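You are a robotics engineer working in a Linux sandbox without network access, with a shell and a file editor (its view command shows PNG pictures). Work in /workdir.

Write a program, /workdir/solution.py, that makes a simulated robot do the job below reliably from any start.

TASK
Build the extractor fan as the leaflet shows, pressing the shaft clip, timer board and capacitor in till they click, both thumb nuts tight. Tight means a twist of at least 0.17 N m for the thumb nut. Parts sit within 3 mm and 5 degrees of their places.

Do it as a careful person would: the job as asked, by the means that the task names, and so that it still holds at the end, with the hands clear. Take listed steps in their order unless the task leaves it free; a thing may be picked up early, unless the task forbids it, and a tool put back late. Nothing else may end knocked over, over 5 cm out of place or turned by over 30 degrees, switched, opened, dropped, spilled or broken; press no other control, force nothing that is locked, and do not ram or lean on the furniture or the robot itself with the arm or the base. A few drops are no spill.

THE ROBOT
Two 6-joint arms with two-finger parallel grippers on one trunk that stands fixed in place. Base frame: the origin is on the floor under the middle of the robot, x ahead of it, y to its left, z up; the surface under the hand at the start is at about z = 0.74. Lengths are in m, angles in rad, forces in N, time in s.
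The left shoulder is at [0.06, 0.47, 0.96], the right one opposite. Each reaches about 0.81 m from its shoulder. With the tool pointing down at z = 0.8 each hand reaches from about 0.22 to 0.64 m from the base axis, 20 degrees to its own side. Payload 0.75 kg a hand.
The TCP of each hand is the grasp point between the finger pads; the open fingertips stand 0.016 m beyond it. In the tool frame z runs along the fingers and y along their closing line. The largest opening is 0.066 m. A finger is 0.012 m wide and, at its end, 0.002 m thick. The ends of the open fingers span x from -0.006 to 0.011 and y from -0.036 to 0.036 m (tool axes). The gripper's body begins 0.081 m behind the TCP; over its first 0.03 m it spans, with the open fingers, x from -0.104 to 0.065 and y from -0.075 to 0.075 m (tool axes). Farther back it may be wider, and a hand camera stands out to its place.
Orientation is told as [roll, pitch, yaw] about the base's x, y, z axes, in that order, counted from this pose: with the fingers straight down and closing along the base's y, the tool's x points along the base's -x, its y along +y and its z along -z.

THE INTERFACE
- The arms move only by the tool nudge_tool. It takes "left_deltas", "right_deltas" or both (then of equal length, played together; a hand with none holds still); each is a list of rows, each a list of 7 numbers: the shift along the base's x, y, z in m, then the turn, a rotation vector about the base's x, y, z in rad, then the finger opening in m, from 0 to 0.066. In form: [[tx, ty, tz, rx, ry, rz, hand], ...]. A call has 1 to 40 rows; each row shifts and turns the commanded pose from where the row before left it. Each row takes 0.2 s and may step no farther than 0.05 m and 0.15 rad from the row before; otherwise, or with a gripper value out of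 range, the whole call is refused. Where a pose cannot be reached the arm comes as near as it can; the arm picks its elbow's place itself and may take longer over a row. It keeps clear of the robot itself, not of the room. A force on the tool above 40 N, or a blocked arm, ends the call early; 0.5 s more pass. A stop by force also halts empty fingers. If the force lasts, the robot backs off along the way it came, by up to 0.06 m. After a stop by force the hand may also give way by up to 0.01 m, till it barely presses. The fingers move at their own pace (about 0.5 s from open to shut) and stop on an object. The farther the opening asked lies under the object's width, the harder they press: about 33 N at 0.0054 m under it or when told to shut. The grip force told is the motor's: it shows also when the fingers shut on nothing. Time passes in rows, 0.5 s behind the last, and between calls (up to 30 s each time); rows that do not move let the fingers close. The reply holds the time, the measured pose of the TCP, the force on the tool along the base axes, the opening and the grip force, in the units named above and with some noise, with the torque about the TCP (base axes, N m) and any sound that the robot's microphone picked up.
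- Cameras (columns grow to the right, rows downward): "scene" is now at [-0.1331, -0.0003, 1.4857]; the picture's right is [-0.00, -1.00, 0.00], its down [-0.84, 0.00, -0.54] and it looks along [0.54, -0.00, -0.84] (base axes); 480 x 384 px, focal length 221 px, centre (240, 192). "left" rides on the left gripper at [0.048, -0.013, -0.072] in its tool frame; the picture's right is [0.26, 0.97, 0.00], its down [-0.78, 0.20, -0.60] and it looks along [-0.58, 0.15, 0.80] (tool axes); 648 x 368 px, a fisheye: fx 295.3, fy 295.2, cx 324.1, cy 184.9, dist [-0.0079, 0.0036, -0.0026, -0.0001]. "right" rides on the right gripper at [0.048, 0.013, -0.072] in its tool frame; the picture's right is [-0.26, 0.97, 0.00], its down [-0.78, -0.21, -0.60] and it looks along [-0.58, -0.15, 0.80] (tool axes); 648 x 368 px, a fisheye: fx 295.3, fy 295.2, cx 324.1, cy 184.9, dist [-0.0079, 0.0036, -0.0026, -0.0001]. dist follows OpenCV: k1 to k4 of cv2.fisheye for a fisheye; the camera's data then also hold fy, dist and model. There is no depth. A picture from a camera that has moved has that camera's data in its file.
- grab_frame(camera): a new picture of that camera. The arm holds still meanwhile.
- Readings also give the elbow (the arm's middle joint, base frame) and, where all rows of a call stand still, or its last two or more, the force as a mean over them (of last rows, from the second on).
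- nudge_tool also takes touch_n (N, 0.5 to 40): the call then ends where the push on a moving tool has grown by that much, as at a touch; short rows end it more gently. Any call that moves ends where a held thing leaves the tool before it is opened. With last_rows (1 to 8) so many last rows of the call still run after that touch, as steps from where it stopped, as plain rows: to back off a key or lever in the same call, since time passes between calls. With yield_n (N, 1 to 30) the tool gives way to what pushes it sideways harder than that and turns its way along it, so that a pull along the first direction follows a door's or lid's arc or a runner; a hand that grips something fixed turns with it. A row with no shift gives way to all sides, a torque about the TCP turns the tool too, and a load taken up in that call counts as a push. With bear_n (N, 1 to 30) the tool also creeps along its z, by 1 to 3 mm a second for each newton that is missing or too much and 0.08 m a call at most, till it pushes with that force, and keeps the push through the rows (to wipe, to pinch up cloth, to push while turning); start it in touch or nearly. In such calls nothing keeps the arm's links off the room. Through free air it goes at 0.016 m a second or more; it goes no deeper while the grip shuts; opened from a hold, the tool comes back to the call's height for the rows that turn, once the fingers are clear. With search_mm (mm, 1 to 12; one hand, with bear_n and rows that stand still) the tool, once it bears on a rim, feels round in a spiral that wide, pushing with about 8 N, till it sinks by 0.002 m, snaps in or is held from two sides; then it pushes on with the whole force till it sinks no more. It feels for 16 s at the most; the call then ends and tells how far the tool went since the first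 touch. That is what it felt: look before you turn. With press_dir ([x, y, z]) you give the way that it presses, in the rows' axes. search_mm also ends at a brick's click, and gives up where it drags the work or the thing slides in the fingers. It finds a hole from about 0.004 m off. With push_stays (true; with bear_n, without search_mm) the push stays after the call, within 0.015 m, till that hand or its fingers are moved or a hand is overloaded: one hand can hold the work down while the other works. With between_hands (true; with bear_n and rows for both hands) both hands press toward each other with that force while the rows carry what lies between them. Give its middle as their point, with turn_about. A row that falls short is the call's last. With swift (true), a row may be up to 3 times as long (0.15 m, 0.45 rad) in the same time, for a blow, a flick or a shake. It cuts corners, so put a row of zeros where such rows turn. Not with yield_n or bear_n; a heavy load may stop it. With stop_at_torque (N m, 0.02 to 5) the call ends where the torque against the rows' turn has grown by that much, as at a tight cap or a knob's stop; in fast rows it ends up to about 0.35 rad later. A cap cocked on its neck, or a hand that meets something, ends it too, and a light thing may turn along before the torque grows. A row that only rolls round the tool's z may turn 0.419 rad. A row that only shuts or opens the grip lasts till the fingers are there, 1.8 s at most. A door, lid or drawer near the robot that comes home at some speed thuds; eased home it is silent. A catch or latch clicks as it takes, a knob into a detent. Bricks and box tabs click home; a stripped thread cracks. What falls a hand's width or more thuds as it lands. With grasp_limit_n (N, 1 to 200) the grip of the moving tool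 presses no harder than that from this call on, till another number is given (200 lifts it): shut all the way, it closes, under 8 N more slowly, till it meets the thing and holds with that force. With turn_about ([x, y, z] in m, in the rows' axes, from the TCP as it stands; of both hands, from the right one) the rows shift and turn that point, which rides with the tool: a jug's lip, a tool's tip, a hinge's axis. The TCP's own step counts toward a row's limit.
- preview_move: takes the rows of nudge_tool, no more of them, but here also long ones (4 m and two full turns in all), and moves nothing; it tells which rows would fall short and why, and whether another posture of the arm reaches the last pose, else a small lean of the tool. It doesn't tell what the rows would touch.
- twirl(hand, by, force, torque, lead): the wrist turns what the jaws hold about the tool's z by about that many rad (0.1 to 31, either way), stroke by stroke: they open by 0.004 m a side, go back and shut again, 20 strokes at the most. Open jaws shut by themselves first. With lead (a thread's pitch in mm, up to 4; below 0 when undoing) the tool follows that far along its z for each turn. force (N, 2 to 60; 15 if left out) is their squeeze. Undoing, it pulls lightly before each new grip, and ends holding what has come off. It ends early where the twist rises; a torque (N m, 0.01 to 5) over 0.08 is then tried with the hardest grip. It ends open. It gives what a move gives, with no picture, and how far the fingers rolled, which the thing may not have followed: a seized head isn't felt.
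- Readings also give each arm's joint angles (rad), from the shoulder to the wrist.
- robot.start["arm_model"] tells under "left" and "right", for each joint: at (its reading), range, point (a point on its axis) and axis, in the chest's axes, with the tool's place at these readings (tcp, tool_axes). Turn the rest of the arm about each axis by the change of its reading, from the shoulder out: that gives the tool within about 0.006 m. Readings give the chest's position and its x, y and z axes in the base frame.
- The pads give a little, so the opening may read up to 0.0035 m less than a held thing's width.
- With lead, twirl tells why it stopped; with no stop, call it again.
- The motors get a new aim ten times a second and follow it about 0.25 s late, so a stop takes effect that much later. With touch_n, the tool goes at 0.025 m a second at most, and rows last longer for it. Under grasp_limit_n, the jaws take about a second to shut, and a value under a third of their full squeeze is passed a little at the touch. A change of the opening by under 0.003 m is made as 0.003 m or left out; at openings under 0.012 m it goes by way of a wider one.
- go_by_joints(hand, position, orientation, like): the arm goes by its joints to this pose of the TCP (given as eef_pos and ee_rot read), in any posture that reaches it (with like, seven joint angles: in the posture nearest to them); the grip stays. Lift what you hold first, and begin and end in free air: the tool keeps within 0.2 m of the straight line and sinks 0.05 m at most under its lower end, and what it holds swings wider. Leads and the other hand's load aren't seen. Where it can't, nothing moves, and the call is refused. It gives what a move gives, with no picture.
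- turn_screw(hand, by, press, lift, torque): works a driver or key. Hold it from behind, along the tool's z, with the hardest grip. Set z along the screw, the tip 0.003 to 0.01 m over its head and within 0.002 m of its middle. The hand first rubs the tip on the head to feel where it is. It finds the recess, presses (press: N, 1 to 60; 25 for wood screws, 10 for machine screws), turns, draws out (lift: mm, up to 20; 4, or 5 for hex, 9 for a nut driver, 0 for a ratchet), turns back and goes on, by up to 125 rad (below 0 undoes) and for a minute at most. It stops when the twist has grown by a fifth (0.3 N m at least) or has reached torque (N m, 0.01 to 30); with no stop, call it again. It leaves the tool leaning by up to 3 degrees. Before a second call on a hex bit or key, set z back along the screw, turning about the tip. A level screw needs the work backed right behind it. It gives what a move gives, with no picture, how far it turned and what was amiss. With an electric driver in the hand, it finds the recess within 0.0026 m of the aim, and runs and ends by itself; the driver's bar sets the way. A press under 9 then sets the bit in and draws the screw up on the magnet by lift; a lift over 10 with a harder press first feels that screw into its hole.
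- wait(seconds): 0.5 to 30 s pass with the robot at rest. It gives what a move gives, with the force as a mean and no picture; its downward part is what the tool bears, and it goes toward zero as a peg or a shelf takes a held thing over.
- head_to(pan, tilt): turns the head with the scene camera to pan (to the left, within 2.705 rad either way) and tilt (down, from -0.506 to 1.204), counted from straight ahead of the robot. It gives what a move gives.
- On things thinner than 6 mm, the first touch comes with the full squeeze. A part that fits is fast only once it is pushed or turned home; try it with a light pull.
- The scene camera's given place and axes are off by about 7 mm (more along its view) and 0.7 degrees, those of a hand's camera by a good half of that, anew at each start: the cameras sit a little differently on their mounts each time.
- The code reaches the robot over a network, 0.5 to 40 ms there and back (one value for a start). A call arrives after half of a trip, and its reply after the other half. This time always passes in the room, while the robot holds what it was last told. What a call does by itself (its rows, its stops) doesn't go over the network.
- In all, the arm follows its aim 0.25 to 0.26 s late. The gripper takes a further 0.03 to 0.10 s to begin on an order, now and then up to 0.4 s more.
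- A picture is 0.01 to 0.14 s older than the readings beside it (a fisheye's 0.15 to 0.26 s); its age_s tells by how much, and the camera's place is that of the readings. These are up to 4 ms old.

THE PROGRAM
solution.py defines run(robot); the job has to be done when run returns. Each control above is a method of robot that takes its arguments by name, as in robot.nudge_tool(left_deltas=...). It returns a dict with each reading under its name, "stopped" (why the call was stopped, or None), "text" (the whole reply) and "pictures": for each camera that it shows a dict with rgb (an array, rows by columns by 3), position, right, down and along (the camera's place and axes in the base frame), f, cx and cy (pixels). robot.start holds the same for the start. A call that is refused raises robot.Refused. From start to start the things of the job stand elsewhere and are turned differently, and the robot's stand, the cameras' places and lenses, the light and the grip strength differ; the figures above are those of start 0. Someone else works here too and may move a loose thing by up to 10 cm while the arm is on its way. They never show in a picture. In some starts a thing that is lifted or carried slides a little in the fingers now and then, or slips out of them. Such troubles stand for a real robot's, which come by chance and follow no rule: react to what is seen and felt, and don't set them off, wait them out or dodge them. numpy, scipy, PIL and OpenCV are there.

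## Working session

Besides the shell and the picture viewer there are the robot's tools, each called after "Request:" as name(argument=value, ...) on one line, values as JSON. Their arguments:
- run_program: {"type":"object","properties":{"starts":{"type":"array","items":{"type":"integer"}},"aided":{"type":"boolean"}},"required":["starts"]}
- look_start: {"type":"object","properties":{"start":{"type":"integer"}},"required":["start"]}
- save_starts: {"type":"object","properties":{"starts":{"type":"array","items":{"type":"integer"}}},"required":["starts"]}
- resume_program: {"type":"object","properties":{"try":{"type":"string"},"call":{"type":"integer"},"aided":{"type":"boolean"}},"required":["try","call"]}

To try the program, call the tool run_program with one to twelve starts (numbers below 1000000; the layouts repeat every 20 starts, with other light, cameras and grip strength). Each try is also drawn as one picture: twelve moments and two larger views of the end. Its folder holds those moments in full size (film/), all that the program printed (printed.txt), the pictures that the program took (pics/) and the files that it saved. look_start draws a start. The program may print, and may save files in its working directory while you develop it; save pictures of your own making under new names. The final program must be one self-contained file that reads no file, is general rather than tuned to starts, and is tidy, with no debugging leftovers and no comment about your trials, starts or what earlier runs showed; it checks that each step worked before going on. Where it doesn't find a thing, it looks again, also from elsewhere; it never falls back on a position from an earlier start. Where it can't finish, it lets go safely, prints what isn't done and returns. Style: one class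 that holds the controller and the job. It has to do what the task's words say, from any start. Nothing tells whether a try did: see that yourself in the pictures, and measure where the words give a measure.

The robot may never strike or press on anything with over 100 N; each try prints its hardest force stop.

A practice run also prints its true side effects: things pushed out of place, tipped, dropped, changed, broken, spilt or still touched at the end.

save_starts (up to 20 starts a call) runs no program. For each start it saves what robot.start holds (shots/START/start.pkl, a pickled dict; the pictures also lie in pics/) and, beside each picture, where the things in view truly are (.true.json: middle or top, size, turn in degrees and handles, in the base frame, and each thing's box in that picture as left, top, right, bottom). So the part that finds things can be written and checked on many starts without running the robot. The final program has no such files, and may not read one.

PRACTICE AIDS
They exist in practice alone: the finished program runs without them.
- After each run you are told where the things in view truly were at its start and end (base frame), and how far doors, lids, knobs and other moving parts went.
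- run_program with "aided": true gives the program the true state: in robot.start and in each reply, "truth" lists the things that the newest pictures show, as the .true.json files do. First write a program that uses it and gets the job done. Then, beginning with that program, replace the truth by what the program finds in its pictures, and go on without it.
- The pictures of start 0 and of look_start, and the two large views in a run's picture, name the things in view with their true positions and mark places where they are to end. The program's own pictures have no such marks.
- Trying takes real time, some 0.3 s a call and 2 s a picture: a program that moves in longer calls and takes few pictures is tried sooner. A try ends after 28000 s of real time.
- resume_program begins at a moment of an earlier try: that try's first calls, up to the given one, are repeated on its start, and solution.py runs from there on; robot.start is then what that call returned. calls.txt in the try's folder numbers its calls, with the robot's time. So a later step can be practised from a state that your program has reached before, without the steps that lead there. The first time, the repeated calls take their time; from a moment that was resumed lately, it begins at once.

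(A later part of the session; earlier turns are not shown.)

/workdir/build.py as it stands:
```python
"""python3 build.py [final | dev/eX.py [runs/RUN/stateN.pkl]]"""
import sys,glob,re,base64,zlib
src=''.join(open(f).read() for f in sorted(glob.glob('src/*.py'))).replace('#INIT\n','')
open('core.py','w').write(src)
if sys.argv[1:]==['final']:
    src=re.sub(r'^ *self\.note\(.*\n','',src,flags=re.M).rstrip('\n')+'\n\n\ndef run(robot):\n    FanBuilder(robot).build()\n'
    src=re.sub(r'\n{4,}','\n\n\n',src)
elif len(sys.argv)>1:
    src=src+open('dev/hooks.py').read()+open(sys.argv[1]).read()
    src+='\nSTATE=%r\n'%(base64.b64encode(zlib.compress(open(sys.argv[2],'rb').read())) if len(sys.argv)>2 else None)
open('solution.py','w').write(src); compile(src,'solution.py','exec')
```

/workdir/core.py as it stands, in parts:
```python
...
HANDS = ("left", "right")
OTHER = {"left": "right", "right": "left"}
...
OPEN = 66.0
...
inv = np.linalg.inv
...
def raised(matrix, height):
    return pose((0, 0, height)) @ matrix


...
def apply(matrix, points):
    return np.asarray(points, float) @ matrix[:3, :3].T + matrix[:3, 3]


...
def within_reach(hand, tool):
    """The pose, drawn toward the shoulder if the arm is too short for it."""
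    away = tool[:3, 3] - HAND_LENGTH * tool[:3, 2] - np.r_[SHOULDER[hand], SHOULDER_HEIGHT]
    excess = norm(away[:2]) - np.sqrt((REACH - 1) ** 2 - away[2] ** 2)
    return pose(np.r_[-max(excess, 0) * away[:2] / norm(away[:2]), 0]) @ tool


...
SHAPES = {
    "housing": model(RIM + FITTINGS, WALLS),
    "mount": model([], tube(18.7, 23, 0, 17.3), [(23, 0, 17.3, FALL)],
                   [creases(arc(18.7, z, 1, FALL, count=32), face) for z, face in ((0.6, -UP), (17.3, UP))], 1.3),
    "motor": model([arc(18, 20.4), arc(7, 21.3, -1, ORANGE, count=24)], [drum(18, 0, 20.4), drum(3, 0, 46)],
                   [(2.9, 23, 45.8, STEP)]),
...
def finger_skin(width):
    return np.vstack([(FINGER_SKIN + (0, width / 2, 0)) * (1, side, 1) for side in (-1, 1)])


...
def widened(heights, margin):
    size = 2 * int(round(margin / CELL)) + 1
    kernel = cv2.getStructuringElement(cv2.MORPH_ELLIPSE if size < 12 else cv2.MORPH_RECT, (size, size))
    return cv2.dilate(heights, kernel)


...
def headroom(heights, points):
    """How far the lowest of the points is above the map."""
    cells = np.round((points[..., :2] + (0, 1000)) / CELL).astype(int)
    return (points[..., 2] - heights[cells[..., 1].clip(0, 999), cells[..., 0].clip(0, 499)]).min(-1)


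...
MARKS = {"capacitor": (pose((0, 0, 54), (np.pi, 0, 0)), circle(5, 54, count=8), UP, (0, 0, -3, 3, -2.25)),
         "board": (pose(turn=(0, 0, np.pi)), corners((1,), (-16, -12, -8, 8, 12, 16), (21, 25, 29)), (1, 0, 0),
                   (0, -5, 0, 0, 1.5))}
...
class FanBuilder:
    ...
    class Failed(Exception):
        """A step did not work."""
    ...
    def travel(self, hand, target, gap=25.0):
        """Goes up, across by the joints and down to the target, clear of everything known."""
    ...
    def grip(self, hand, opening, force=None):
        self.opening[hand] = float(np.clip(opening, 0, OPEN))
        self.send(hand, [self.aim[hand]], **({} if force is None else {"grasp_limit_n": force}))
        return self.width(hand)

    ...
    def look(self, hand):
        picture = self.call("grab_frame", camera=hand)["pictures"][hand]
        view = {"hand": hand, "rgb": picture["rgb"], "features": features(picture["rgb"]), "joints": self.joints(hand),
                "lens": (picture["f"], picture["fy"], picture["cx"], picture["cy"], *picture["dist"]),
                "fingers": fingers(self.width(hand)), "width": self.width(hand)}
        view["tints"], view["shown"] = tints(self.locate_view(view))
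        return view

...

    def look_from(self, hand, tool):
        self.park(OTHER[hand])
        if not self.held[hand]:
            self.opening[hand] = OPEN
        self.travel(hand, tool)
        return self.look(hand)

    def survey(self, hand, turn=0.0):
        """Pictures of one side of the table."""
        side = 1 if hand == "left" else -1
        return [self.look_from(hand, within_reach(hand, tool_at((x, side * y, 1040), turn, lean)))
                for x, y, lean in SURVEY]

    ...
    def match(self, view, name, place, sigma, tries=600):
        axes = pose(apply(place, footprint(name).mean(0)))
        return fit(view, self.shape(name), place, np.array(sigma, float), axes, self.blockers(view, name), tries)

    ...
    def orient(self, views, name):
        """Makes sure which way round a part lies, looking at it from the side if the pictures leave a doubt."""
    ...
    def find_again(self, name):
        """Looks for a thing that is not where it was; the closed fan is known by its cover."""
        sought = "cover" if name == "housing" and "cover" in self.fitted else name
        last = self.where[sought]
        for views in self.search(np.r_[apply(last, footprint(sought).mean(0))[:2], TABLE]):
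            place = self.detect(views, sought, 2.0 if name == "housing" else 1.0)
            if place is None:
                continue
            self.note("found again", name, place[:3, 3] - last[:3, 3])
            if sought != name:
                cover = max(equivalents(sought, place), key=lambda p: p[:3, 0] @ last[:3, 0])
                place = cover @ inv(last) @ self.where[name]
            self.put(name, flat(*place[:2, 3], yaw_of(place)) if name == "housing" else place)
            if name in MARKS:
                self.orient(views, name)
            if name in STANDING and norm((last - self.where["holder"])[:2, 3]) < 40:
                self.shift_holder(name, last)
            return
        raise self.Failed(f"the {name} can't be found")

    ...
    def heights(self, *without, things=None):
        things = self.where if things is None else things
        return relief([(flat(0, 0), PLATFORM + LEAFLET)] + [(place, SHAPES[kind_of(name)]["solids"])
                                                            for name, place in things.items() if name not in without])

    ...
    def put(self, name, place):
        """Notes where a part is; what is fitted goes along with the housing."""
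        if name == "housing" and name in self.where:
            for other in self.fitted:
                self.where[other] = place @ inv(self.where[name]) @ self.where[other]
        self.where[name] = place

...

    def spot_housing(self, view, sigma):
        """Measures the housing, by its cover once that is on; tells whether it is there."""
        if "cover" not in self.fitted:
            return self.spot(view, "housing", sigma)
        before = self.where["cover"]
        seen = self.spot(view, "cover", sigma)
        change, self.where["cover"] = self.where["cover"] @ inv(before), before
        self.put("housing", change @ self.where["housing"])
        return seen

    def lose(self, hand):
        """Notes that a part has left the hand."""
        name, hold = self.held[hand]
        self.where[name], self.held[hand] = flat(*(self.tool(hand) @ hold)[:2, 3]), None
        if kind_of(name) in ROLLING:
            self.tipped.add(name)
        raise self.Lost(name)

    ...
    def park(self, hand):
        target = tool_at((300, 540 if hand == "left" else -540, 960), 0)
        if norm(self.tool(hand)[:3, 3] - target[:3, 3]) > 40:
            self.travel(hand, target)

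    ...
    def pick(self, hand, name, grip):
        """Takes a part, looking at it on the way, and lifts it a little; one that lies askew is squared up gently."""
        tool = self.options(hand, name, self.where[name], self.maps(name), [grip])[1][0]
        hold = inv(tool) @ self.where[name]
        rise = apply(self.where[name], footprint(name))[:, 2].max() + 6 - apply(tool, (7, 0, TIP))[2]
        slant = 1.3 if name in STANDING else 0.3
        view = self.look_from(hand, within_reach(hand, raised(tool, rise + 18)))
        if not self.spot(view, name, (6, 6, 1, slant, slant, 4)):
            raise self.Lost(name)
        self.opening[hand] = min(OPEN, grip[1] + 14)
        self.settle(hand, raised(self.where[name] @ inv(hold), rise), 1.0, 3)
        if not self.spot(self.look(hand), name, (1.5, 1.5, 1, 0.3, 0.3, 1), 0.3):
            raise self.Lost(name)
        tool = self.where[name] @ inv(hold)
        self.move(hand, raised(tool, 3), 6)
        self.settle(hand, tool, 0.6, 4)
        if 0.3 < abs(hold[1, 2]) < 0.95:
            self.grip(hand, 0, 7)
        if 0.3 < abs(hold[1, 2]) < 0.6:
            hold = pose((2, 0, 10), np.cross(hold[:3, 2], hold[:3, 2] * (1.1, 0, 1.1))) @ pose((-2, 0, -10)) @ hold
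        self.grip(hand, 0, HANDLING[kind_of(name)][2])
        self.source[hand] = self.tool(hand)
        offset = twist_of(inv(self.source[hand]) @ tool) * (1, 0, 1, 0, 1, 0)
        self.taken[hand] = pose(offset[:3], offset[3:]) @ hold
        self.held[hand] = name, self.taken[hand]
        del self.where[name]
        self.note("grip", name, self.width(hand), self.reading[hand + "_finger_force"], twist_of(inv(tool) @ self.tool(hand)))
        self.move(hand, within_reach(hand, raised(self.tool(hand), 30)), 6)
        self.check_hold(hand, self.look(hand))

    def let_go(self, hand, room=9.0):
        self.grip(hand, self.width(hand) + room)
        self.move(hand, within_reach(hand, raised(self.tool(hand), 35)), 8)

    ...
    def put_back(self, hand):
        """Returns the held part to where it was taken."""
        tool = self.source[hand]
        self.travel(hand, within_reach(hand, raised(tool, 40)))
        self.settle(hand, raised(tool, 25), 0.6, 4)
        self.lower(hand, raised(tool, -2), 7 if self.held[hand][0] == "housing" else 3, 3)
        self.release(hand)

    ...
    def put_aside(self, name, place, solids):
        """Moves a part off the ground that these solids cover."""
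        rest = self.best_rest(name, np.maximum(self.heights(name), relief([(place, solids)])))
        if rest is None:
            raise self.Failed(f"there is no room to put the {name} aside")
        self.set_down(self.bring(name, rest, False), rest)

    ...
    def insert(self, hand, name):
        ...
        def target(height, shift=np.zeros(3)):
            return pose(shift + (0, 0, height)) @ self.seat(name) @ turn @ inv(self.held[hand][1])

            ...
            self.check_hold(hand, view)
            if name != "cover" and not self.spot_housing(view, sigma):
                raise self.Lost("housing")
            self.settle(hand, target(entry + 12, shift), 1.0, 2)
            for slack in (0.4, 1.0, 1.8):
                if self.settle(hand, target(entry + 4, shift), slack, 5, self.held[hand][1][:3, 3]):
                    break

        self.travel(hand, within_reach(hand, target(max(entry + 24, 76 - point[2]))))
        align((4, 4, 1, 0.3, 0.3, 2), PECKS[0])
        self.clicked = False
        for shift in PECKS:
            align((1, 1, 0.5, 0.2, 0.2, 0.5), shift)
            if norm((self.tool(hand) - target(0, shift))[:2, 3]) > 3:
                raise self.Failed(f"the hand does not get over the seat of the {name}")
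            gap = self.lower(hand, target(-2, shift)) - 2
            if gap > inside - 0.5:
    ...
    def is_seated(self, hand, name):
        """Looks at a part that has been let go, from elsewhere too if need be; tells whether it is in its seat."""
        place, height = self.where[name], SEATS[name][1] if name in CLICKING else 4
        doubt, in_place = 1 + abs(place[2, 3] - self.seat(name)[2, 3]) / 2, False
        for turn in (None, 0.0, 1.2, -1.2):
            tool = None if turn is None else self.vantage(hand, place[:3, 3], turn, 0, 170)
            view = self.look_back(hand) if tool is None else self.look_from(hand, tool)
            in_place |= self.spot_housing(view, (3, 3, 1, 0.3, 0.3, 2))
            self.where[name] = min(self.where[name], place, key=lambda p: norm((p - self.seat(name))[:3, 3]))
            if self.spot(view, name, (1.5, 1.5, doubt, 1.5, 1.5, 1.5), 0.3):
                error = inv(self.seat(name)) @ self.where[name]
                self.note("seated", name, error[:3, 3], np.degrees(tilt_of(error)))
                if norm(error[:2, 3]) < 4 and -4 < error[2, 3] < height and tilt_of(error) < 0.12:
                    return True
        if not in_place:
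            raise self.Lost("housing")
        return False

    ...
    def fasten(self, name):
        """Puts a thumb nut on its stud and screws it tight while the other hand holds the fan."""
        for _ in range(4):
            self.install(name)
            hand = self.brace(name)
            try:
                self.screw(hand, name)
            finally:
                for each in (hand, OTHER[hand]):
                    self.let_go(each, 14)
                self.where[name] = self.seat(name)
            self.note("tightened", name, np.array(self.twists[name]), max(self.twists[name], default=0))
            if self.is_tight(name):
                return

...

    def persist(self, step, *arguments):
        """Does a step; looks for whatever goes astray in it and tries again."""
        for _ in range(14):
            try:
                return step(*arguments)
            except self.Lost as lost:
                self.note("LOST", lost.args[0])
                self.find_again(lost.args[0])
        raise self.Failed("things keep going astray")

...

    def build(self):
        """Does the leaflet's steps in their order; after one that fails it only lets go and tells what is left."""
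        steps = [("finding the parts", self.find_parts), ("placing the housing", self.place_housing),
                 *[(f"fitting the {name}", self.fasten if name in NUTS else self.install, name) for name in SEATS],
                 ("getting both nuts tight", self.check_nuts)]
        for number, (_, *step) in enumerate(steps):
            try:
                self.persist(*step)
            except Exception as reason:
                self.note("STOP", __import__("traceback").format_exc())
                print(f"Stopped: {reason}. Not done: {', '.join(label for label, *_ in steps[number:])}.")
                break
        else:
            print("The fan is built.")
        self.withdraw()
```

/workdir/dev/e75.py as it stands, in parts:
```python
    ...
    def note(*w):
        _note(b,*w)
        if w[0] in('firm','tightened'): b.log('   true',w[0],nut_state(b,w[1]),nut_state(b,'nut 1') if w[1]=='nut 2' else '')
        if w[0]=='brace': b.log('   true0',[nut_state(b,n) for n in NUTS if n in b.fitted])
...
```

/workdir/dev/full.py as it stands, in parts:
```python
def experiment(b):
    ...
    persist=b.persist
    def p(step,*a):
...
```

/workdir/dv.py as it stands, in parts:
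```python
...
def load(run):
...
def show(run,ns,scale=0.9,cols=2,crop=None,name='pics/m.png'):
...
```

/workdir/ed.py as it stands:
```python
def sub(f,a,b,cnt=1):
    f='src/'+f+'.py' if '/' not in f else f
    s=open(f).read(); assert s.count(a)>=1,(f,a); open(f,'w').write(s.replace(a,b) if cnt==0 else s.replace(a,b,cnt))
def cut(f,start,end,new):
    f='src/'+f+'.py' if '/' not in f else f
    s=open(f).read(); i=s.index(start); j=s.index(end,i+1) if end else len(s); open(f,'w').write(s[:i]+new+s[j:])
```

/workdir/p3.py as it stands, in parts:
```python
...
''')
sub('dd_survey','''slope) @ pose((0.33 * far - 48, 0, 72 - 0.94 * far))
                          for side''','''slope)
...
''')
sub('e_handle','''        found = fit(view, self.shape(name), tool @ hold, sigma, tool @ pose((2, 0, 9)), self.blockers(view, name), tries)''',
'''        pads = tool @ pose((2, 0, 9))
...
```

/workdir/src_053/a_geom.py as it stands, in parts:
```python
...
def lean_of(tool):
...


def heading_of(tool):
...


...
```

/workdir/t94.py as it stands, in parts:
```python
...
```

```bash
cd /workdir && awk '/place_housing/{p=1} p' runs/056_start1016/out.txt | grep -v "lower\|study\|inhand\|bear" | head -48 | cut -c1-170; python3 dv.py 056_start1016 "(146,150,156,159,158,160)" 0.7 3
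```

```text
[72 208s] ===== place_housing
[72 208s] stand [315.  60.] -105.0 ['mount'] 14.15 [  inf 14.68 19.18 14.41 17.68 15.81 14.15 16.3  22.69 23.26 16.92]
[72 208s] route mount right 0 1.58 [300. -90. 740.] True
[74 216s] spot mount [0.35 0.46 0.01] [-0.02  0.01 -0.  ] found 90 match 0.79
[78 220s] spot mount [ 0.24 -0.01 -0.29] [-0.    0.01 -0.  ] found 63 match 0.69
[82 225s] grip mount 4.4 16.7 [ 0.16  0.22  0.96  0.    0.   -0.01]
[84 227s] hold mount [0.75 0.08 0.05] [-1.03  0.2   0.62] found 50 match 0.78 slid [ 1.02  0.15 -0.09] [-1.1   0.04  0.06] found 51 match 0.80
[86 229s] hold mount [0.77 0.1  0.09] [-0.99  0.08  0.63] found 50 match 0.79 slid [1.05 0.14 0.05] [-0.98 -0.27  0.06] found 51 match 0.81
[95 242s] route housing left 30 1.82 [315.  60. 740.] True
[98 251s] spot housing [-0.27 -0.    0.  ] [ 0.05 -0.02 -0.08] found 249 match 0.81
[102 255s] spot housing [0.05 0.05 0.01] [ 0.07 -0.05  0.08] found 200 match 0.81
[107 262s] grip housing 6.3 32.5 [ 0.2   0.34  0.71 -0.   -0.    0.  ]
[109 264s] hold housing [ 0.23  0.57 -0.23] [-0.62 -0.84  2.24] found 161 match 0.79 slid [ 0.22  0.58 -0.23] [-0.61 -0.84  2.24] found 161 match 0.79
[112 275s] hold housing [ 0.2   0.61 -0.34] [-0.92 -1.03  2.13] found 141 match 0.69 slid [ 0.21  0.63 -0.34] [-0.92 -1.04  2.14] found 142 match 0.69
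[139 336s] calibrated [3.71 2.53 1.   1.62 1.76 1.67 2.06 2.37 2.39 1.78 3.95 2.29 3.41 2.74 2.43 3.65 2.83 2.25 3.5  4.98 1.89 3.97 1.07 3.38 3.21 2.58 2.36 1.44 3.12 1.
[139 336s] ===== install mount
[139 336s] route mount left 1 2.4 [321.67  80.09 744.  ] True
[142 350s] spot mount [-1.1  -0.71 -1.29] [ 0.    0.02 -0.01] found 63 match 0.56
[146 354s] spot mount [-1.81  2.78 -1.17] [ 0.01 -0.01 -0.  ] found 30 match 0.38
[152 361s] grip mount 4.5 17.6 [ 1.82  2.49  5.44 -0.    0.01  0.  ]
[154 364s] hold mount [-0.16 -0.45 -0.82] [ 0.28  0.13 -0.02] found 44 match 0.56 slid [ 0.36  0.11 -2.6 ] [-0.28  0.7   0.08] found 52 match 0.65
[156 369s] hold mount [-0.08 -0.34 -0.91] [ 0.56 -0.08 -0.  ] found 38 match 0.49 slid [ 0.22  0.11 -2.54] [-0.29  0.66  0.08] found 45 match 0.57
[156 369s] spot housing [ 9.4  -2.48  0.11] [-0.03 -0.06 -4.09] found 45 match 0.22
[156 369s] LOST housing
[158 372s] candidate housing [340.  94.] 0.23 [0.85]
[158 372s] candidate housing [406. 118.] 0.14 [0.29]
[158 372s] candidate housing [352. 166.] 0.14 [0.39]
[158 372s] found again housing [20.15 29.17 -0.1 ]
[160 385s] hold mount [-0.17 -0.48 -0.71] [ 0.27 -0.13 -0.04] found 44 match 0.56 slid [ 0.17  0.01 -2.42] [-0.44  0.25  0.1 ] found 51 match 0.64
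[160 385s] spot housing [0.18 0.36 0.15] [-0.02 -0.1   0.01] found 142 match 0.71
[171 397s] hold mount [-0.07 -0.4  -0.77] [ 0.46 -0.05  0.01] found 38 match 0.49 slid [ 0.21  0.05 -2.65] [-0.29  1.46  0.08] found 45 match 0.57
[171 397s] spot housing [ 0.27 -0.05  0.19] [ 0.05  0.05 -0.02] found 103 match 0.63
[180 408s] inserted mount [0. 0. 0.] 3.96
[184 414s] pressed mount 4.15 False
[189 421s] spot housing [-0.39  0.02 -0.22] [-0.07 -0.13 -0.03] found 215 match 0.75
[189 421s] level mount [0.24 0.49 0.66] [ 3.45 -3.38  0.  ] found 75 match 0.73
[191 424s] spot housing [ 0.02 -0.16 -0.01] [0.06 0.08 0.06] found 209 match 0.81
[204 443s] tamped mount -0.86 4.6
[209 450s] spot housing [-2.09  1.49  0.  ] [ 0.04 -0.04 -0.15] found 208 match 0.78
[209 450s] level mount [-0.07  0.61 -0.22] [-0.81  0.01 -0.  ] found 71 match 0.77
[211 451s] spot housing [-0.05  0.01  0.02] [ 0.01 -0.03  0.02] found 209 match 0.79
[211 451s] spot mount [-0.13  0.77 -3.77] [-0.4  -0.15 -0.  ] found 91 match 0.78
[211 451s] seated mount [-0.6  -0.38  0.39] 0.46
[211 451s] TRUE mount [-22.34  -0.42  13.  ] 184 1 H (array([349.,  87., 782.]), -109.0)
[211 451s] ===== install flap
[211 451s] route flap right 12 4.26 [410.87 114.78 744.37] True
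[214 461s] spot flap [-0.73  0.15 -0.14] [-0.02  0.04  1.42] found 63 match 0.81
[218 464s] spot flap [-0.2  -0.25 -0.28] [-0.01 -0.03  0.01] found 50 match 0.75
```

View /workdir/pics/m.png

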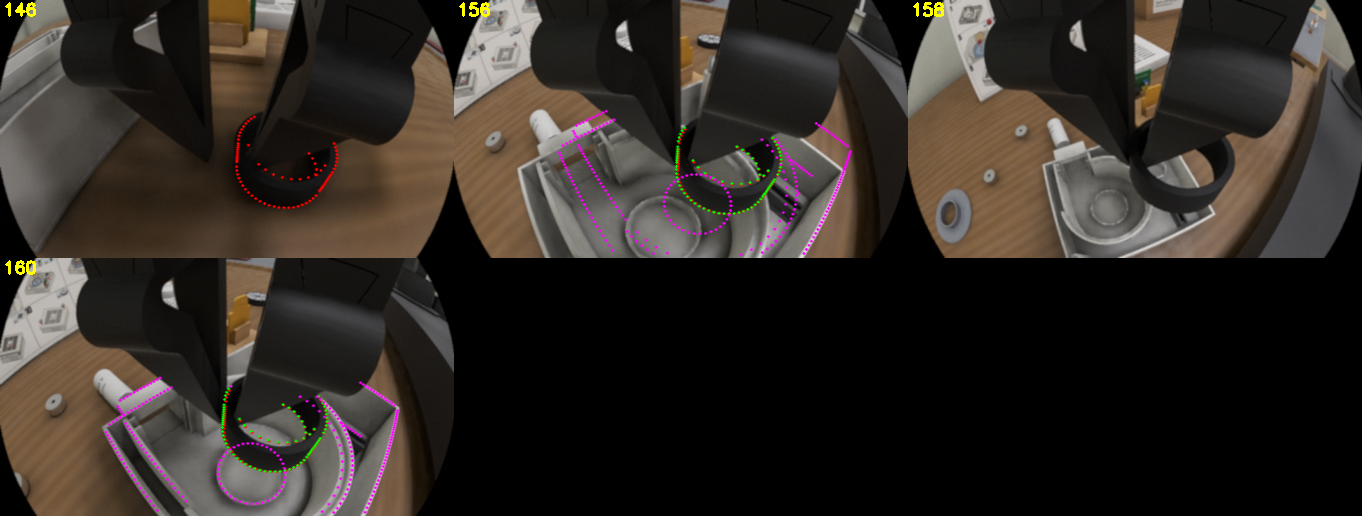

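```bash
cd /workdir && cat > t98.py <<'EOF'
from dv import *
b,V=load('056_start1016')
for v in V:
    if 130<v['n']<162:
        T={t['name']:(np.array(t['centre'])*1000,t['yaw']) for t in v['truth']}
        print(v['n'],v['hand'],v['tool'][:3,3],'lean %.2f head %.2f'%(lean_of(v['tool']),heading_of(v['tool'])),T.get('fan housing'),T.get('rubber motor mount'),v['joints'])
EOF
python3 t98.py; cat src/a_geom.py | sed -n '/^def postures/,$p' | head -150
```

```text
131 right [295.27  27.11 886.01] lean 0.07 head 1.12 (array([331.,  57., 782.]), -105.0) (array([303., -90., 748.]), 140.0) [ 1.13  0.72  1.06  0.02  1.27 -0.06]
133 right [284.38 -12.51 885.55] lean 0.51 head 1.13 (array([331.,  57., 782.]), -105.0) (array([303., -90., 748.]), 140.0) [ 1.12  0.35  1.78  0.01  0.48 -0.07]
135 right [335.49 -15.75 880.83] lean 0.44 head 1.81 (array([331.,  57., 782.]), -105.0) (array([303., -90., 748.]), 140.0) [ 0.9   0.53  1.48  0.46  0.88 -1.21]
137 right [324.15  42.34 904.6 ] lean 0.00 head 2.03 (array([331.,  57., 782.]), -105.0) (array([303., -90., 748.]), 140.0) [ 1.09  0.93  0.59  0.02  1.59 -1.01]
139 right [348.47  34.18 901.12] lean 0.15 head 2.54 (array([331.,  57., 782.]), -105.0) (array([303., -90., 748.]), 140.0) [ 1.    0.96  0.55  0.16  1.6  -1.59]
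142 left [305.63 -71.29 809.8 ] lean 0.22 head -0.27 (array([334.,  51., 782.]), -104.0) (array([303., -90., 748.]), 140.0) [ 1.18  0.94  0.91 -0.14  1.15  0.94]
146 left [299.93 -61.62 758.25] lean 0.17 head -0.26 (array([351.,  85., 782.]), -109.0) (array([300., -86., 748.]), 138.0) [ 1.18  1.03  0.9  -0.12  1.13  0.95]
154 left [299.51 -60.13 781.84] lean 0.17 head -0.26 (array([351.,  85., 782.]), -109.0) (array([298., -79., 771.]), 140.0) [ 1.18  0.98  0.93 -0.12  1.15  0.94]
156 left [342.73  89.82 828.04] lean 0.18 head -1.30 (array([351.,  85., 782.]), -109.0) (array([326.,  86., 818.]), 80.0) [ 0.88  0.49  1.69  0.14  0.8  -0.51]
158 left [299.73  98.27 958.82] lean 0.01 head -1.00 (array([351.,  85., 782.]), -109.0) (array([285.,  90., 949.]), 97.0) [ 0.98  0.31  1.5   0.04  1.32 -0.05]
160 left [362.92 115.54 830.9 ] lean 0.18 head -1.38 (array([351.,  85., 782.]), -109.0) (array([346., 114., 821.]), 76.0) [ 0.8   0.47  1.71  0.17  0.8  -0.68]
def postures(hand, tools):
    """The elbow-up joint angles for many tool poses, and how far the wrist is then from the shoulder."""
    side = 1 if hand == "left" else -1
    x, y, z = (tools[:, :3, 3] - HAND_LENGTH * tools[:, :3, 2] - np.r_[SHOULDER[hand], SHOULDER_HEIGHT]).T
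    swing, slope, far = np.arctan2(y, x), np.arctan2(np.hypot(x, y), z), norm([x, y, z], axis=0)
    upper, lower = (np.arccos(np.clip((a * a + far * far - b * b) / (2 * a * far), -1, 1))
                    for a, b in ((UPPER_ARM, FOREARM), (FOREARM, UPPER_ARM)))
    forearm = Rotation.from_euler("ZY", np.c_[swing, slope + lower]).as_matrix()
    wrist = forearm.transpose(0, 2, 1) @ tools[:, :3, :3]
    return np.c_[-side * swing, slope - upper - ELBOW_OFFSET, upper + lower + ELBOW_OFFSET,
                 -side * np.arctan2(wrist[:, 1, 2], wrist[:, 0, 2]), np.arccos(wrist[:, 2, 2].clip(-1, 1)),
                 -side * np.arctan2(wrist[:, 2, 1], -wrist[:, 2, 0])], far


def strain(hand, tools):
    """How awkward tool poses are for an arm; infinite where it can't take them safely."""
    joints, far = postures(hand, tools)
    swing, shoulder, elbow, roll, pitch, spin = joints.T
    fine = (far < REACH) & (np.abs(swing) < 1.9) & (shoulder > -0.7) & (shoulder < 1.225) & (elbow < 2.6) \
        & (np.abs(roll) < 1.3) & (pitch > 0.15) & (pitch < 2.08) & (np.abs(spin) < 2.9)
    cost = ((far - 570).clip(0) / 28) ** 2 + 0.03 * spin ** 2 + 2 * (np.abs(spin) - 2.4).clip(0) + 0.3 * roll ** 2 \
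        + 2 * (0.6 - pitch).clip(0) + 12 * (shoulder - 1.09).clip(0) + 200 * (shoulder - 1.185).clip(0)
    return np.where(fine, cost, np.inf)


def effort(hand, tools):
    """The strain at tool poses and on the way up from them."""
    every = tools.reshape(-1, 4, 4)
    return ((strain(hand, every) + strain(hand, raised(every, 45))) / 2).reshape(tools.shape[:-2])


def within_reach(hand, tool):
    """The pose, drawn toward the shoulder if the arm is too short for it."""
    away = tool[:3, 3] - HAND_LENGTH * tool[:3, 2] - np.r_[SHOULDER[hand], SHOULDER_HEIGHT]
    excess = norm(away[:2]) - np.sqrt((REACH - 1) ** 2 - away[2] ** 2)
    return pose(np.r_[-max(excess, 0) * away[:2] / norm(away[:2]), 0]) @ tool


def circle(radius, z=0.0, centre=(0, 0), count=16, start=0.0, end=360.0):
    angle = np.radians(start + (np.arange(count) + 0.5) / count * (end - start))
    return np.c_[centre[0] + radius * np.cos(angle), centre[1] + radius * np.sin(angle), np.full(count, z)]


def corners(xs, ys, zs):
    return np.array([(x, y, z) for x in xs for y in ys for z in zs], float)


def solid(*points):
    """The convex hull of the points: its bounding planes and its corners."""
    hull = ConvexHull(np.vstack(points))
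    return np.unique(np.round(hull.equations, 5), axis=0), hull.points[hull.vertices]


def box(xs, ys, zs):
    return solid(corners(xs, ys, zs))


def drum(radius, low, high, centre=(0, 0)):
    return solid(circle(radius, low, centre, 20), circle(radius, high, centre, 20))


def tube(inner, outer, low, high, centre=(0, 0), start=0, end=360):
    return [solid(*[circle(r, z, centre, 2, a - 7.5, a + 22.5) for r in (inner, outer) for z in (low, high)])
            for a in range(start, end, 15)]


def hidden(points, eye, solids, margin=-0.4):
    """Which points have one of the solids between them and the eye."""
    covered = np.zeros(len(points), bool)
    for planes, _ in solids:
        here = points @ planes[:, :3].T + planes[:, 3] - margin
        slope = (eye - points) @ planes[:, :3].T + 1e-9
        cross = -here / slope
        enter = np.where(slope < 0, cross, 0).max(1).clip(0)
        leave = np.where(slope > 0, cross, 1).min(1).clip(None, 1)
        covered |= enter < leave
    return covered


# ---------------------------------------------------------------- pictures

def project(lens, points):
    """Pixels of points given in the axes of a fisheye camera."""
    fx, fy, cx, cy, k1, k2, k3, k4 = lens
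    radius = np.hypot(points[..., 0], points[..., 1]) + 1e-9
    angle = np.arctan2(radius, points[..., 2])
    square = angle * angle
    scale = angle * (1 + square * (k1 + square * (k2 + square * (k3 + square * k4)))) / radius
    return np.stack([fx * scale * points[..., 0] + cx, fy * scale * points[..., 1] + cy], -1)


def sample(image, pixels):
    count = pixels.size // 2
    grid = np.zeros((count + -count % 1024, 2), np.float32)
    grid[:count] = pixels.reshape(-1, 2)
    values = cv2.remap(image, grid.reshape(-1, 1024, 2), None, cv2.INTER_LINEAR, borderMode=cv2.BORDER_REPLICATE)
    return values.reshape((-1,) + image.shape[2:])[:count].reshape(pixels.shape[:-1] + image.shape[2:])


def in_frame(lens, pixels, border=4):
    u, v = pixels[..., 0], pixels[..., 1]
    inside = (u > border) & (u < 647 - border) & (v > border) & (v < 367 - border)
    return inside & (np.hypot(u - lens[2], v - lens[3]) < 316 - border)


def features(rgb):
    """Brightness and two colour contrasts; edges are looked for in these."""
    red, green, blue = cv2.split(np.sqrt(rgb.astype(np.float32) + 6) * 22)
    colour = cv2.GaussianBlur(cv2.merge([red - blue, green - (red + blue) / 2]), (0, 0), 0.7)
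    return np.dstack([(red + green + blue) / 3, colour * 1.2])
```

```bash
cd /workdir && grep -n "HAND_SKIN =" -B22 -A42 core.py | sed 's/^[0-9]*[-:]//' ; cat > t98.py <<'EOF'
from dv import *
b,V=load('056_start1016'); D={v['n']:v for v in V}
H=D[142]['where']['housing']
for n in (142,146):
    T=D[n]['tool']
    for p in ((75,60,84),(75,-60,84),(90,75,52),(90,-75,52),(90,0,52)):
        print(n,p,apply(H,p),apply(inv(T)@H,p))
show('056_start1016',(139,142,146,154),1.0,2)
EOF
python3 t98.py
```

```text
                        box((0, 8), (4, 20), (18, 36))], [], [plate(BOARD_BORDER, (0.8, 0, 0), GREEN)], 1.2),
    "cover": model([frame(92.8, 77.8, 26.3, -1, RISE, 4), *[arc(2.8, 26.3, 1, RISE, stud, 10) for stud in STUDS],
                    *[line((a + 2, y, 26.3), (b - 2, y, 26.3), (0, 1.8, 0), SLOT, 8) for a, b, y in SLOTS],
                    *[line((x, y - 1, 26.3), (x, y + 1, 26.3), (side, 0, 0), RISE)
                      for a, b, y in SLOTS for x, side in ((a, -1), (b, 1))]],
                   [box((-93, 93), (-78, 78), (0, 26.3)), drum(17.2, 0, 41)]),
    "holder": model([frame(40, 45, 10)], [box((-40, 40), (-45, 45), (0, 10)), box((-19, 19), (-30, -15), (0, 24)),
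                                          box((-19, 19), (15, 32), (0, 24))]),
}
# Bare metal mirrors the table where it is upright, so other edges of it show once it has tipped over.
TIPPED_SHAPES = {
    **SHAPES,
    "motor": model([arc(18.1, z) for z in (0.7, 6.8, 13.9, 20.4)], SHAPES["motor"]["solids"],
                   SHAPES["motor"]["drums"], fuzz=1.0),
    "nut": model([arc(12.2, 14), arc(12.2, 3.8), arc(7.5, 0, count=28), arc(3.6, 0, count=16),
                  arc(2.5, 14, 1, RISE, count=16)], [drum(12, 3.8, 14), drum(7.5, 0, 3.8)], fuzz=1.0),
}
# A finger as two solids, and points on the outside of a finger and of the rest of the hand, in the tool's frame.
FINGER = [np.vstack([corners((-3, 7), (0, 1.5), (16,)), corners((-27, 17), (3, 22), (-36,))]),
          np.vstack([corners((-27, 17), (3, 22), (-33,)), corners((-35, 26), (4, 25), (-44, -70))])]
FINGER_SKIN = np.array([(x, y, z) for z in range(16, -72, -4) for y in np.linspace(0, min(2.5 + 0.37 * (16 - z), 26), 3)
                        for x in np.linspace(max(-4 - 0.45 * (16 - z), -36), min(8 + 0.25 * (16 - z), 27), 5)])
HAND_SKIN = np.vstack([corners(np.linspace(-38, 32, 6), np.linspace(-77, 77, 11), (-79, -96)),
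                       corners(np.linspace(-110, 65, 13), np.linspace(-30, 30, 5), (-81, -96, -111)),
                       corners((45, 60), (-25, 0, 25), (-68,)), *[circle(50, z) for z in range(-130, -260, -25)]])


def fingers(width):
    return [solid((piece + (0, width / 2, 0)) * (1, side, 1)) for piece in FINGER for side in (-1, 1)]


def finger_skin(width):
    return np.vstack([(FINGER_SKIN + (0, width / 2, 0)) * (1, side, 1) for side in (-1, 1)])


# ---------------------------------------------------------------- the room as a map of heights

CELL = 2.0


def relief(things):
    """Heights over a grid on the table, from pairs of a place and solids."""
    heights = np.full((1000, 500), TABLE, np.float32)
    for points in sorted((apply(place, s[1]) for place, solids in things for s in solids), key=lambda p: p[:, 2].max()):
        cells = np.round((points[:, :2] + (0, 1000)) / CELL * 16).astype(np.int32)
        cv2.fillConvexPoly(heights, cv2.convexHull(cells), float(points[:, 2].max()), shift=4)
    return heights


def widened(heights, margin):
    size = 2 * int(round(margin / CELL)) + 1
    kernel = cv2.getStructuringElement(cv2.MORPH_ELLIPSE if size < 12 else cv2.MORPH_RECT, (size, size))
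    return cv2.dilate(heights, kernel)


def margins(heights):
    """The map widened for the fingers (tightly and roomily) and for the rest of the hand."""
    return [widened(heights, margin) for margin in (2, 6, 8)]


def headroom(heights, points):
    """How far the lowest of the points is above the map."""
    cells = np.round((points[..., :2] + (0, 1000)) / CELL).astype(int)
    return (points[..., 2] - heights[cells[..., 1].clip(0, 999), cells[..., 0].clip(0, 499)]).min(-1)

142 (75, 60, 84) [354.78 -29.05 824.  ] [-38.24  53.83  -6.46]
142 (75, -60, 84) [238.79   1.72 824.  ] [ 78.87  52.13 -32.6 ]
142 (90, 75, 52) [365.43 -47.4  792.  ] [-46.08  39.3   28.2 ]
142 (90, -75, 52) [220.45  -8.93 792.  ] [100.3   37.19  -4.48]
142 (90, 0, 52) [292.94 -28.16 792.  ] [27.11 38.24 11.86]
146 (75, 60, 84) [354.78 -29.05 824.  ] [-54.6   47.8  -55.91]
146 (75, -60, 84) [238.79   1.72 824.  ] [ 63.77  47.8  -75.64]
146 (90, 75, 52) [365.43 -47.4  792.  ] [-64.22  31.69 -22.41]
146 (90, -75, 52) [220.45  -8.93 792.  ] [ 83.74  31.7  -47.08]
146 (90, 0, 52) [292.94 -28.16 792.  ] [  9.76  31.7  -34.74]
```

View /workdir/pics/m.png

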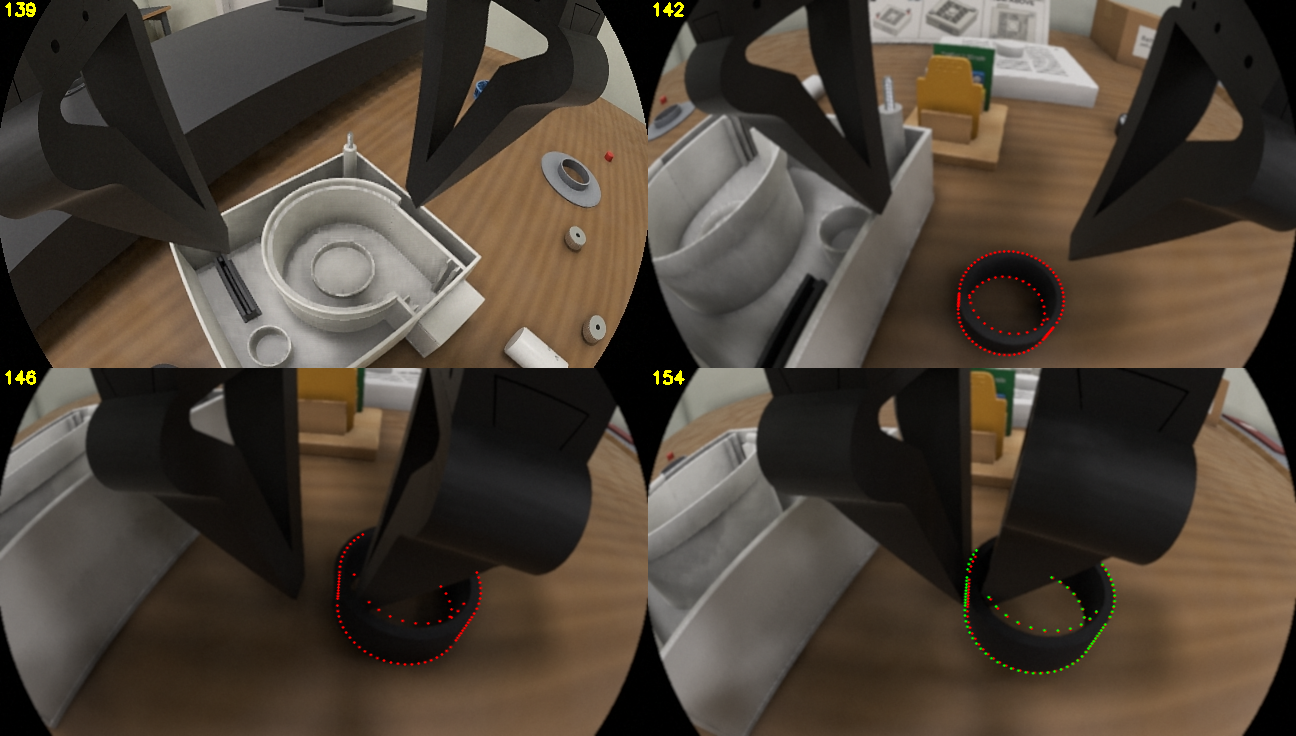

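```bash
cd /workdir && cp -r src src_056 && cat > ch1.py <<'EOF'
from ed import *
cut('dd_survey','    def look_from(self','    def survey(self','''    def look_from(self, hand, tool):
        """A picture from this pose, or from higher up where the open fingers would come too near something."""
        room = headroom(widened(self.heights(), 8), apply(tool, finger_skin(OPEN)))
        self.park(OTHER[hand])
        self.travel(hand, within_reach(hand, raised(tool, max(16 - room, 0))))
        if not self.held[hand] and self.opening[hand] < OPEN:
            self.grip(hand, OPEN)
        return self.look(hand)

''')
sub('e_handle','''        self.opening[hand] = min(OPEN, grip[1] + 14)
''','''        self.grip(hand, grip[1] + 14, 200)
''')
cut('e_handle','    def spot_housing(self','    def lose(self','''    def spot_housing(self, view, sigma):
        """Measures the housing, by its cover once that is on; tells whether it is there."""
        name = "cover" if "cover" in self.fitted else "housing"
        found = self.match(view, name, self.where[name], sigma)
        if found["match"] < 0.72:
            wider = self.match(view, name, self.where[name], (6, 6, 3, 0.8, 0.8, 3), 2000)
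            found = wider if wider["match"] > max(found["match"] + 0.05, 0.5) else found
        self.note("spot", name, found)
        if found["match"] > 0.4:
            self.put("housing", found["place"] @ inv(self.where[name]) @ self.where["housing"])
        return found["match"] > 0.4

''')
sub('f_job','in_place |= self.spot_housing(view, (3, 3, 1, 0.3, 0.3, 2))','in_place |= name == "cover" or self.spot_housing(view, (3, 3, 1, 0.3, 0.3, 2))')
sub('f_job','''        self.travel(hand, within_reach(hand, target(max(entry + 24''','''        self.park(OTHER[hand])
        self.travel(hand, within_reach(hand, target(max(entry + 24''')
sub('f_job','''            if name in MARKS:
                self.orient([], name)
''','''            if name in MARKS:
                self.orient([], name)
            if name == "cover":
                self.put_aside(name, self.where["housing"], SHAPES["housing"]["solids"])
''')
cut('f_job','    def persist(self','    def build(self','''    def pursue(self, step, *arguments):
        """Does a step; looks for whatever goes astray in it and goes on."""
        for _ in range(14):
            try:
                return step(*arguments)
            except self.Lost as lost:
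                self.note("LOST", lost.args[0])
                self.find_again(lost.args[0])
        raise self.Failed("things keep going astray")

    def persist(self, *step):
        """Does a step, and begins it anew with free hands if it fails."""
        for _ in range(2):
            try:
                return self.pursue(*step)
            except self.Failed:
                self.note("ANEW", __import__("traceback").format_exc()[-200:])
                self.withdraw()
        return self.pursue(*step)

    def withdraw(self):
        """Puts down what is still held and takes both hands away."""
        for hand in sorted(HANDS, key=lambda each: bool(self.held[each])):
            try:
                if self.held[hand]:
                    self.put_back(hand)
                elif not self.opening[hand]:
                    self.let_go(hand)
                self.park(hand)
            except Exception as reason:
                print(f"The {hand} hand could not withdraw: {reason}")

''')
EOF
PYTHONPATH=. python3 ch1.py; python3 build.py dev/full.py; for r in runs/056_*; do echo $r; grep -h "tightened\|slipped" $r/out.txt | sed -e 's/^\[[0-9]* [0-9]*s\] *//; s/tightened //' | tr '\n' ';' | cut -c1-330; echo; done; python3 nuts.py 056 | cut -c1-60 | paste - -; python3 t94.py 056
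```

```text
runs/056_start1007
nut 1 [0.28 0.32 0.28] 0.32;nut 2 [0.3  0.35] 0.35;

runs/056_start1011

runs/056_start1012
nut 1 [0.32 0.18 0.19 0.21] 0.32;nut 1 [0.32 0.18 0.19 0.21 0.24] 0.32;nut 2 [0.24 0.31 0.29] 0.31;

runs/056_start1013
nut 1 [0.29 0.26 0.25 0.2 ] 0.29;nut 1 [0.29 0.26 0.25 0.2  0.2  0.22] 0.29;nut 2 [0.26 0.29 0.23 0.23] 0.29;nut 2 [0.26 0.29 0.23 0.23 0.29] 0.29;

runs/056_start1016
slipped 18.0;nut 1 [0.26 0.3  0.24] 0.3;nut 1 [0.26 0.3  0.24 0.29] 0.3;nut 2 [0.32 0.3  0.31] 0.32;

runs/056_start1017

runs/056_start1018
nut 1 [0.25 0.19 0.21 0.25] 0.25;nut 2 [0.28 0.29 0.18 0.19] 0.29;nut 2 [0.28 0.29 0.18 0.19 0.15 0.16 0.15 0.15] 0.29;nut 2 [0.28 0.29 0.18 0.19 0.15 0.16 0.15 0.15 0.22] 0.29;

runs/056_start1019
nut 1 [0.32 0.39] 0.39;slipped 0.0;nut 2 [0.25 0.15 0.15] 0.25;slipped 18.4;nut 2 [0.25 0.15 0.15 0.15 0.15] 0.25;slipped 0.0;nut 2 [0.25 0.15 0.15 0.15 0.15 0.15 0.15] 0.25;slipped 0.0;nut 2 [0.25 0.15 0.15 0.15 0.15 0.15 0.15 0.15 0.15] 0.25;

runs/056_start1025
nut 1 [0.38 0.35] 0.38;nut 2 [0.26 0.31 0.2  0.29] 0.31;

runs/056_start1028
nut 1 [0.29 0.18 0.23 0.35] 0.35;slipped 0.0;nut 2 [0.28 0.27] 0.28;slipped 0.0;nut 2 [0.28 0.27 0.19 0.15] 0.28;nut 2 [0.28 0.27 0.19 0.15 0.18 0.15 0.15 0.15] 0.28;slipped 0.0;nut 2 [0.28 0.27 0.19 0.15 0.18 0.15 0.15 0.15 0.2  0.15] 0.28;

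runs/056_start1030
nut 1 [0.25 0.25 0.27 0.3 ] 0.3;nut 2 [0.18 0.22 0.21 0.19] 0.22;nut 2 [0.18 0.22 0.21 0.19 0.24] 0.24;

runs/056_start1034
nut 1 [0.31 0.27 0.15 0.15] 0.31;nut 1 [0.31 0.27 0.15 0.15 0.23 0.17 0.15 0.15] 0.31;nut 1 [0.31 0.27 0.15 0.15 0.23 0.17 0.15 0.15 0.17 0.19 0.27] 0.31;nut 2 [0.29 0.17 0.15 0.15] 0.29;nut 2 [0.29 0.17 0.15 0.15 0.29] 0.29;

056_start1007 1 turn 16 z 79. base 0.02 [0.28, 0.28, 0.32] 3	056_start1007 2 turn 108 z 79. base 0.03 [0.28, 0.3, 0.35] 3
056_start1012 1 turn 17 z 79. base 0.03 [0.24, 0.29, 0.32] 3	056_start1012 2 turn 109 z 79. base -0.00 [0.29, 0.29, 0.31]
056_start1013 1 turn 16 z 79. base 0.01 [0.25, 0.26, 0.29] 3	056_start1013 2 turn 106 z 79. base 0.03 [0.27, 0.29, 0.29] 
056_start1016 1 turn 30 z 79. base 0.04 [0.26, 0.29, 0.3] 44	056_start1016 2 turn 113 z 79. base 0.01 [0.3, 0.31, 0.32] 4
056_start1018 1 turn 12 z 79. base 0.02 [0.22, 0.25, 0.25] 3	056_start1018 2 turn 150 z 79. base 0.05 [0.25, 0.28, 0.29] 
056_start1019 1 turn 16 z 79. base 0.04 [0.23, 0.32, 0.39] 3	056_start1019 2 turn 142 z 79. base 0.02 [0.23, 0.23, 0.25] 
056_start1025 1 turn 19 z 79. base 0.03 [0.35, 0.35, 0.38] 3	056_start1025 2 turn 108 z 79. base 0.03 [0.29, 0.29, 0.31] 
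056_start1028 1 turn 10 z 79. base 0.03 [0.26, 0.29, 0.35] 3	056_start1028 2 turn 194 z 79. base 0.05 [0.27, 0.27, 0.28] 
056_start1030 1 turn 16 z 79. base 0.03 [0.25, 0.27, 0.3] 39	056_start1030 2 turn 118 z 79. base 0.04 [0.22, 0.22, 0.24] 
056_start1034 1 turn 30 z 79. base 0.02 [0.27, 0.27, 0.31] 4	056_start1034 2 turn 89 z 79. base 0.03 [0.23, 0.29, 0.29] 4
056_start1007 16 108 nut1 loosened by 0 ['[-0.85  0.13 66.  ] 179 0']
056_start1012 17 109 nut1 loosened by 0 ['[ 0.41 -0.2  67.  ] 181 0']
056_start1013 16 106 nut1 loosened by 1 ['[-0.11 -0.66 66.  ] -180 0']
056_start1016 30 113 nut1 loosened by -1 ['[-0.34  0.73 66.  ] 181 0']
056_start1018 12 150 nut1 loosened by 5 ['[ 0.67  0.34 66.  ] 0 0']
056_start1019 16 142 nut1 loosened by 0 ['[-0.05  0.1  67.  ] 0 0']
056_start1025 19 108 nut1 loosened by 1 ['[-0.09 -0.58 67.  ] 180 0']
056_start1028 10 194 nut1 loosened by 3 ['[-1.39 -0.59 66.  ] 0 0']
056_start1030 16 118 nut1 loosened by 1 ['[ 0.6  -0.15 66.  ] 0 0']
056_start1034 30 89 nut1 loosened by -1 ['[-0.04  0.45 67.  ] 0 0']
```

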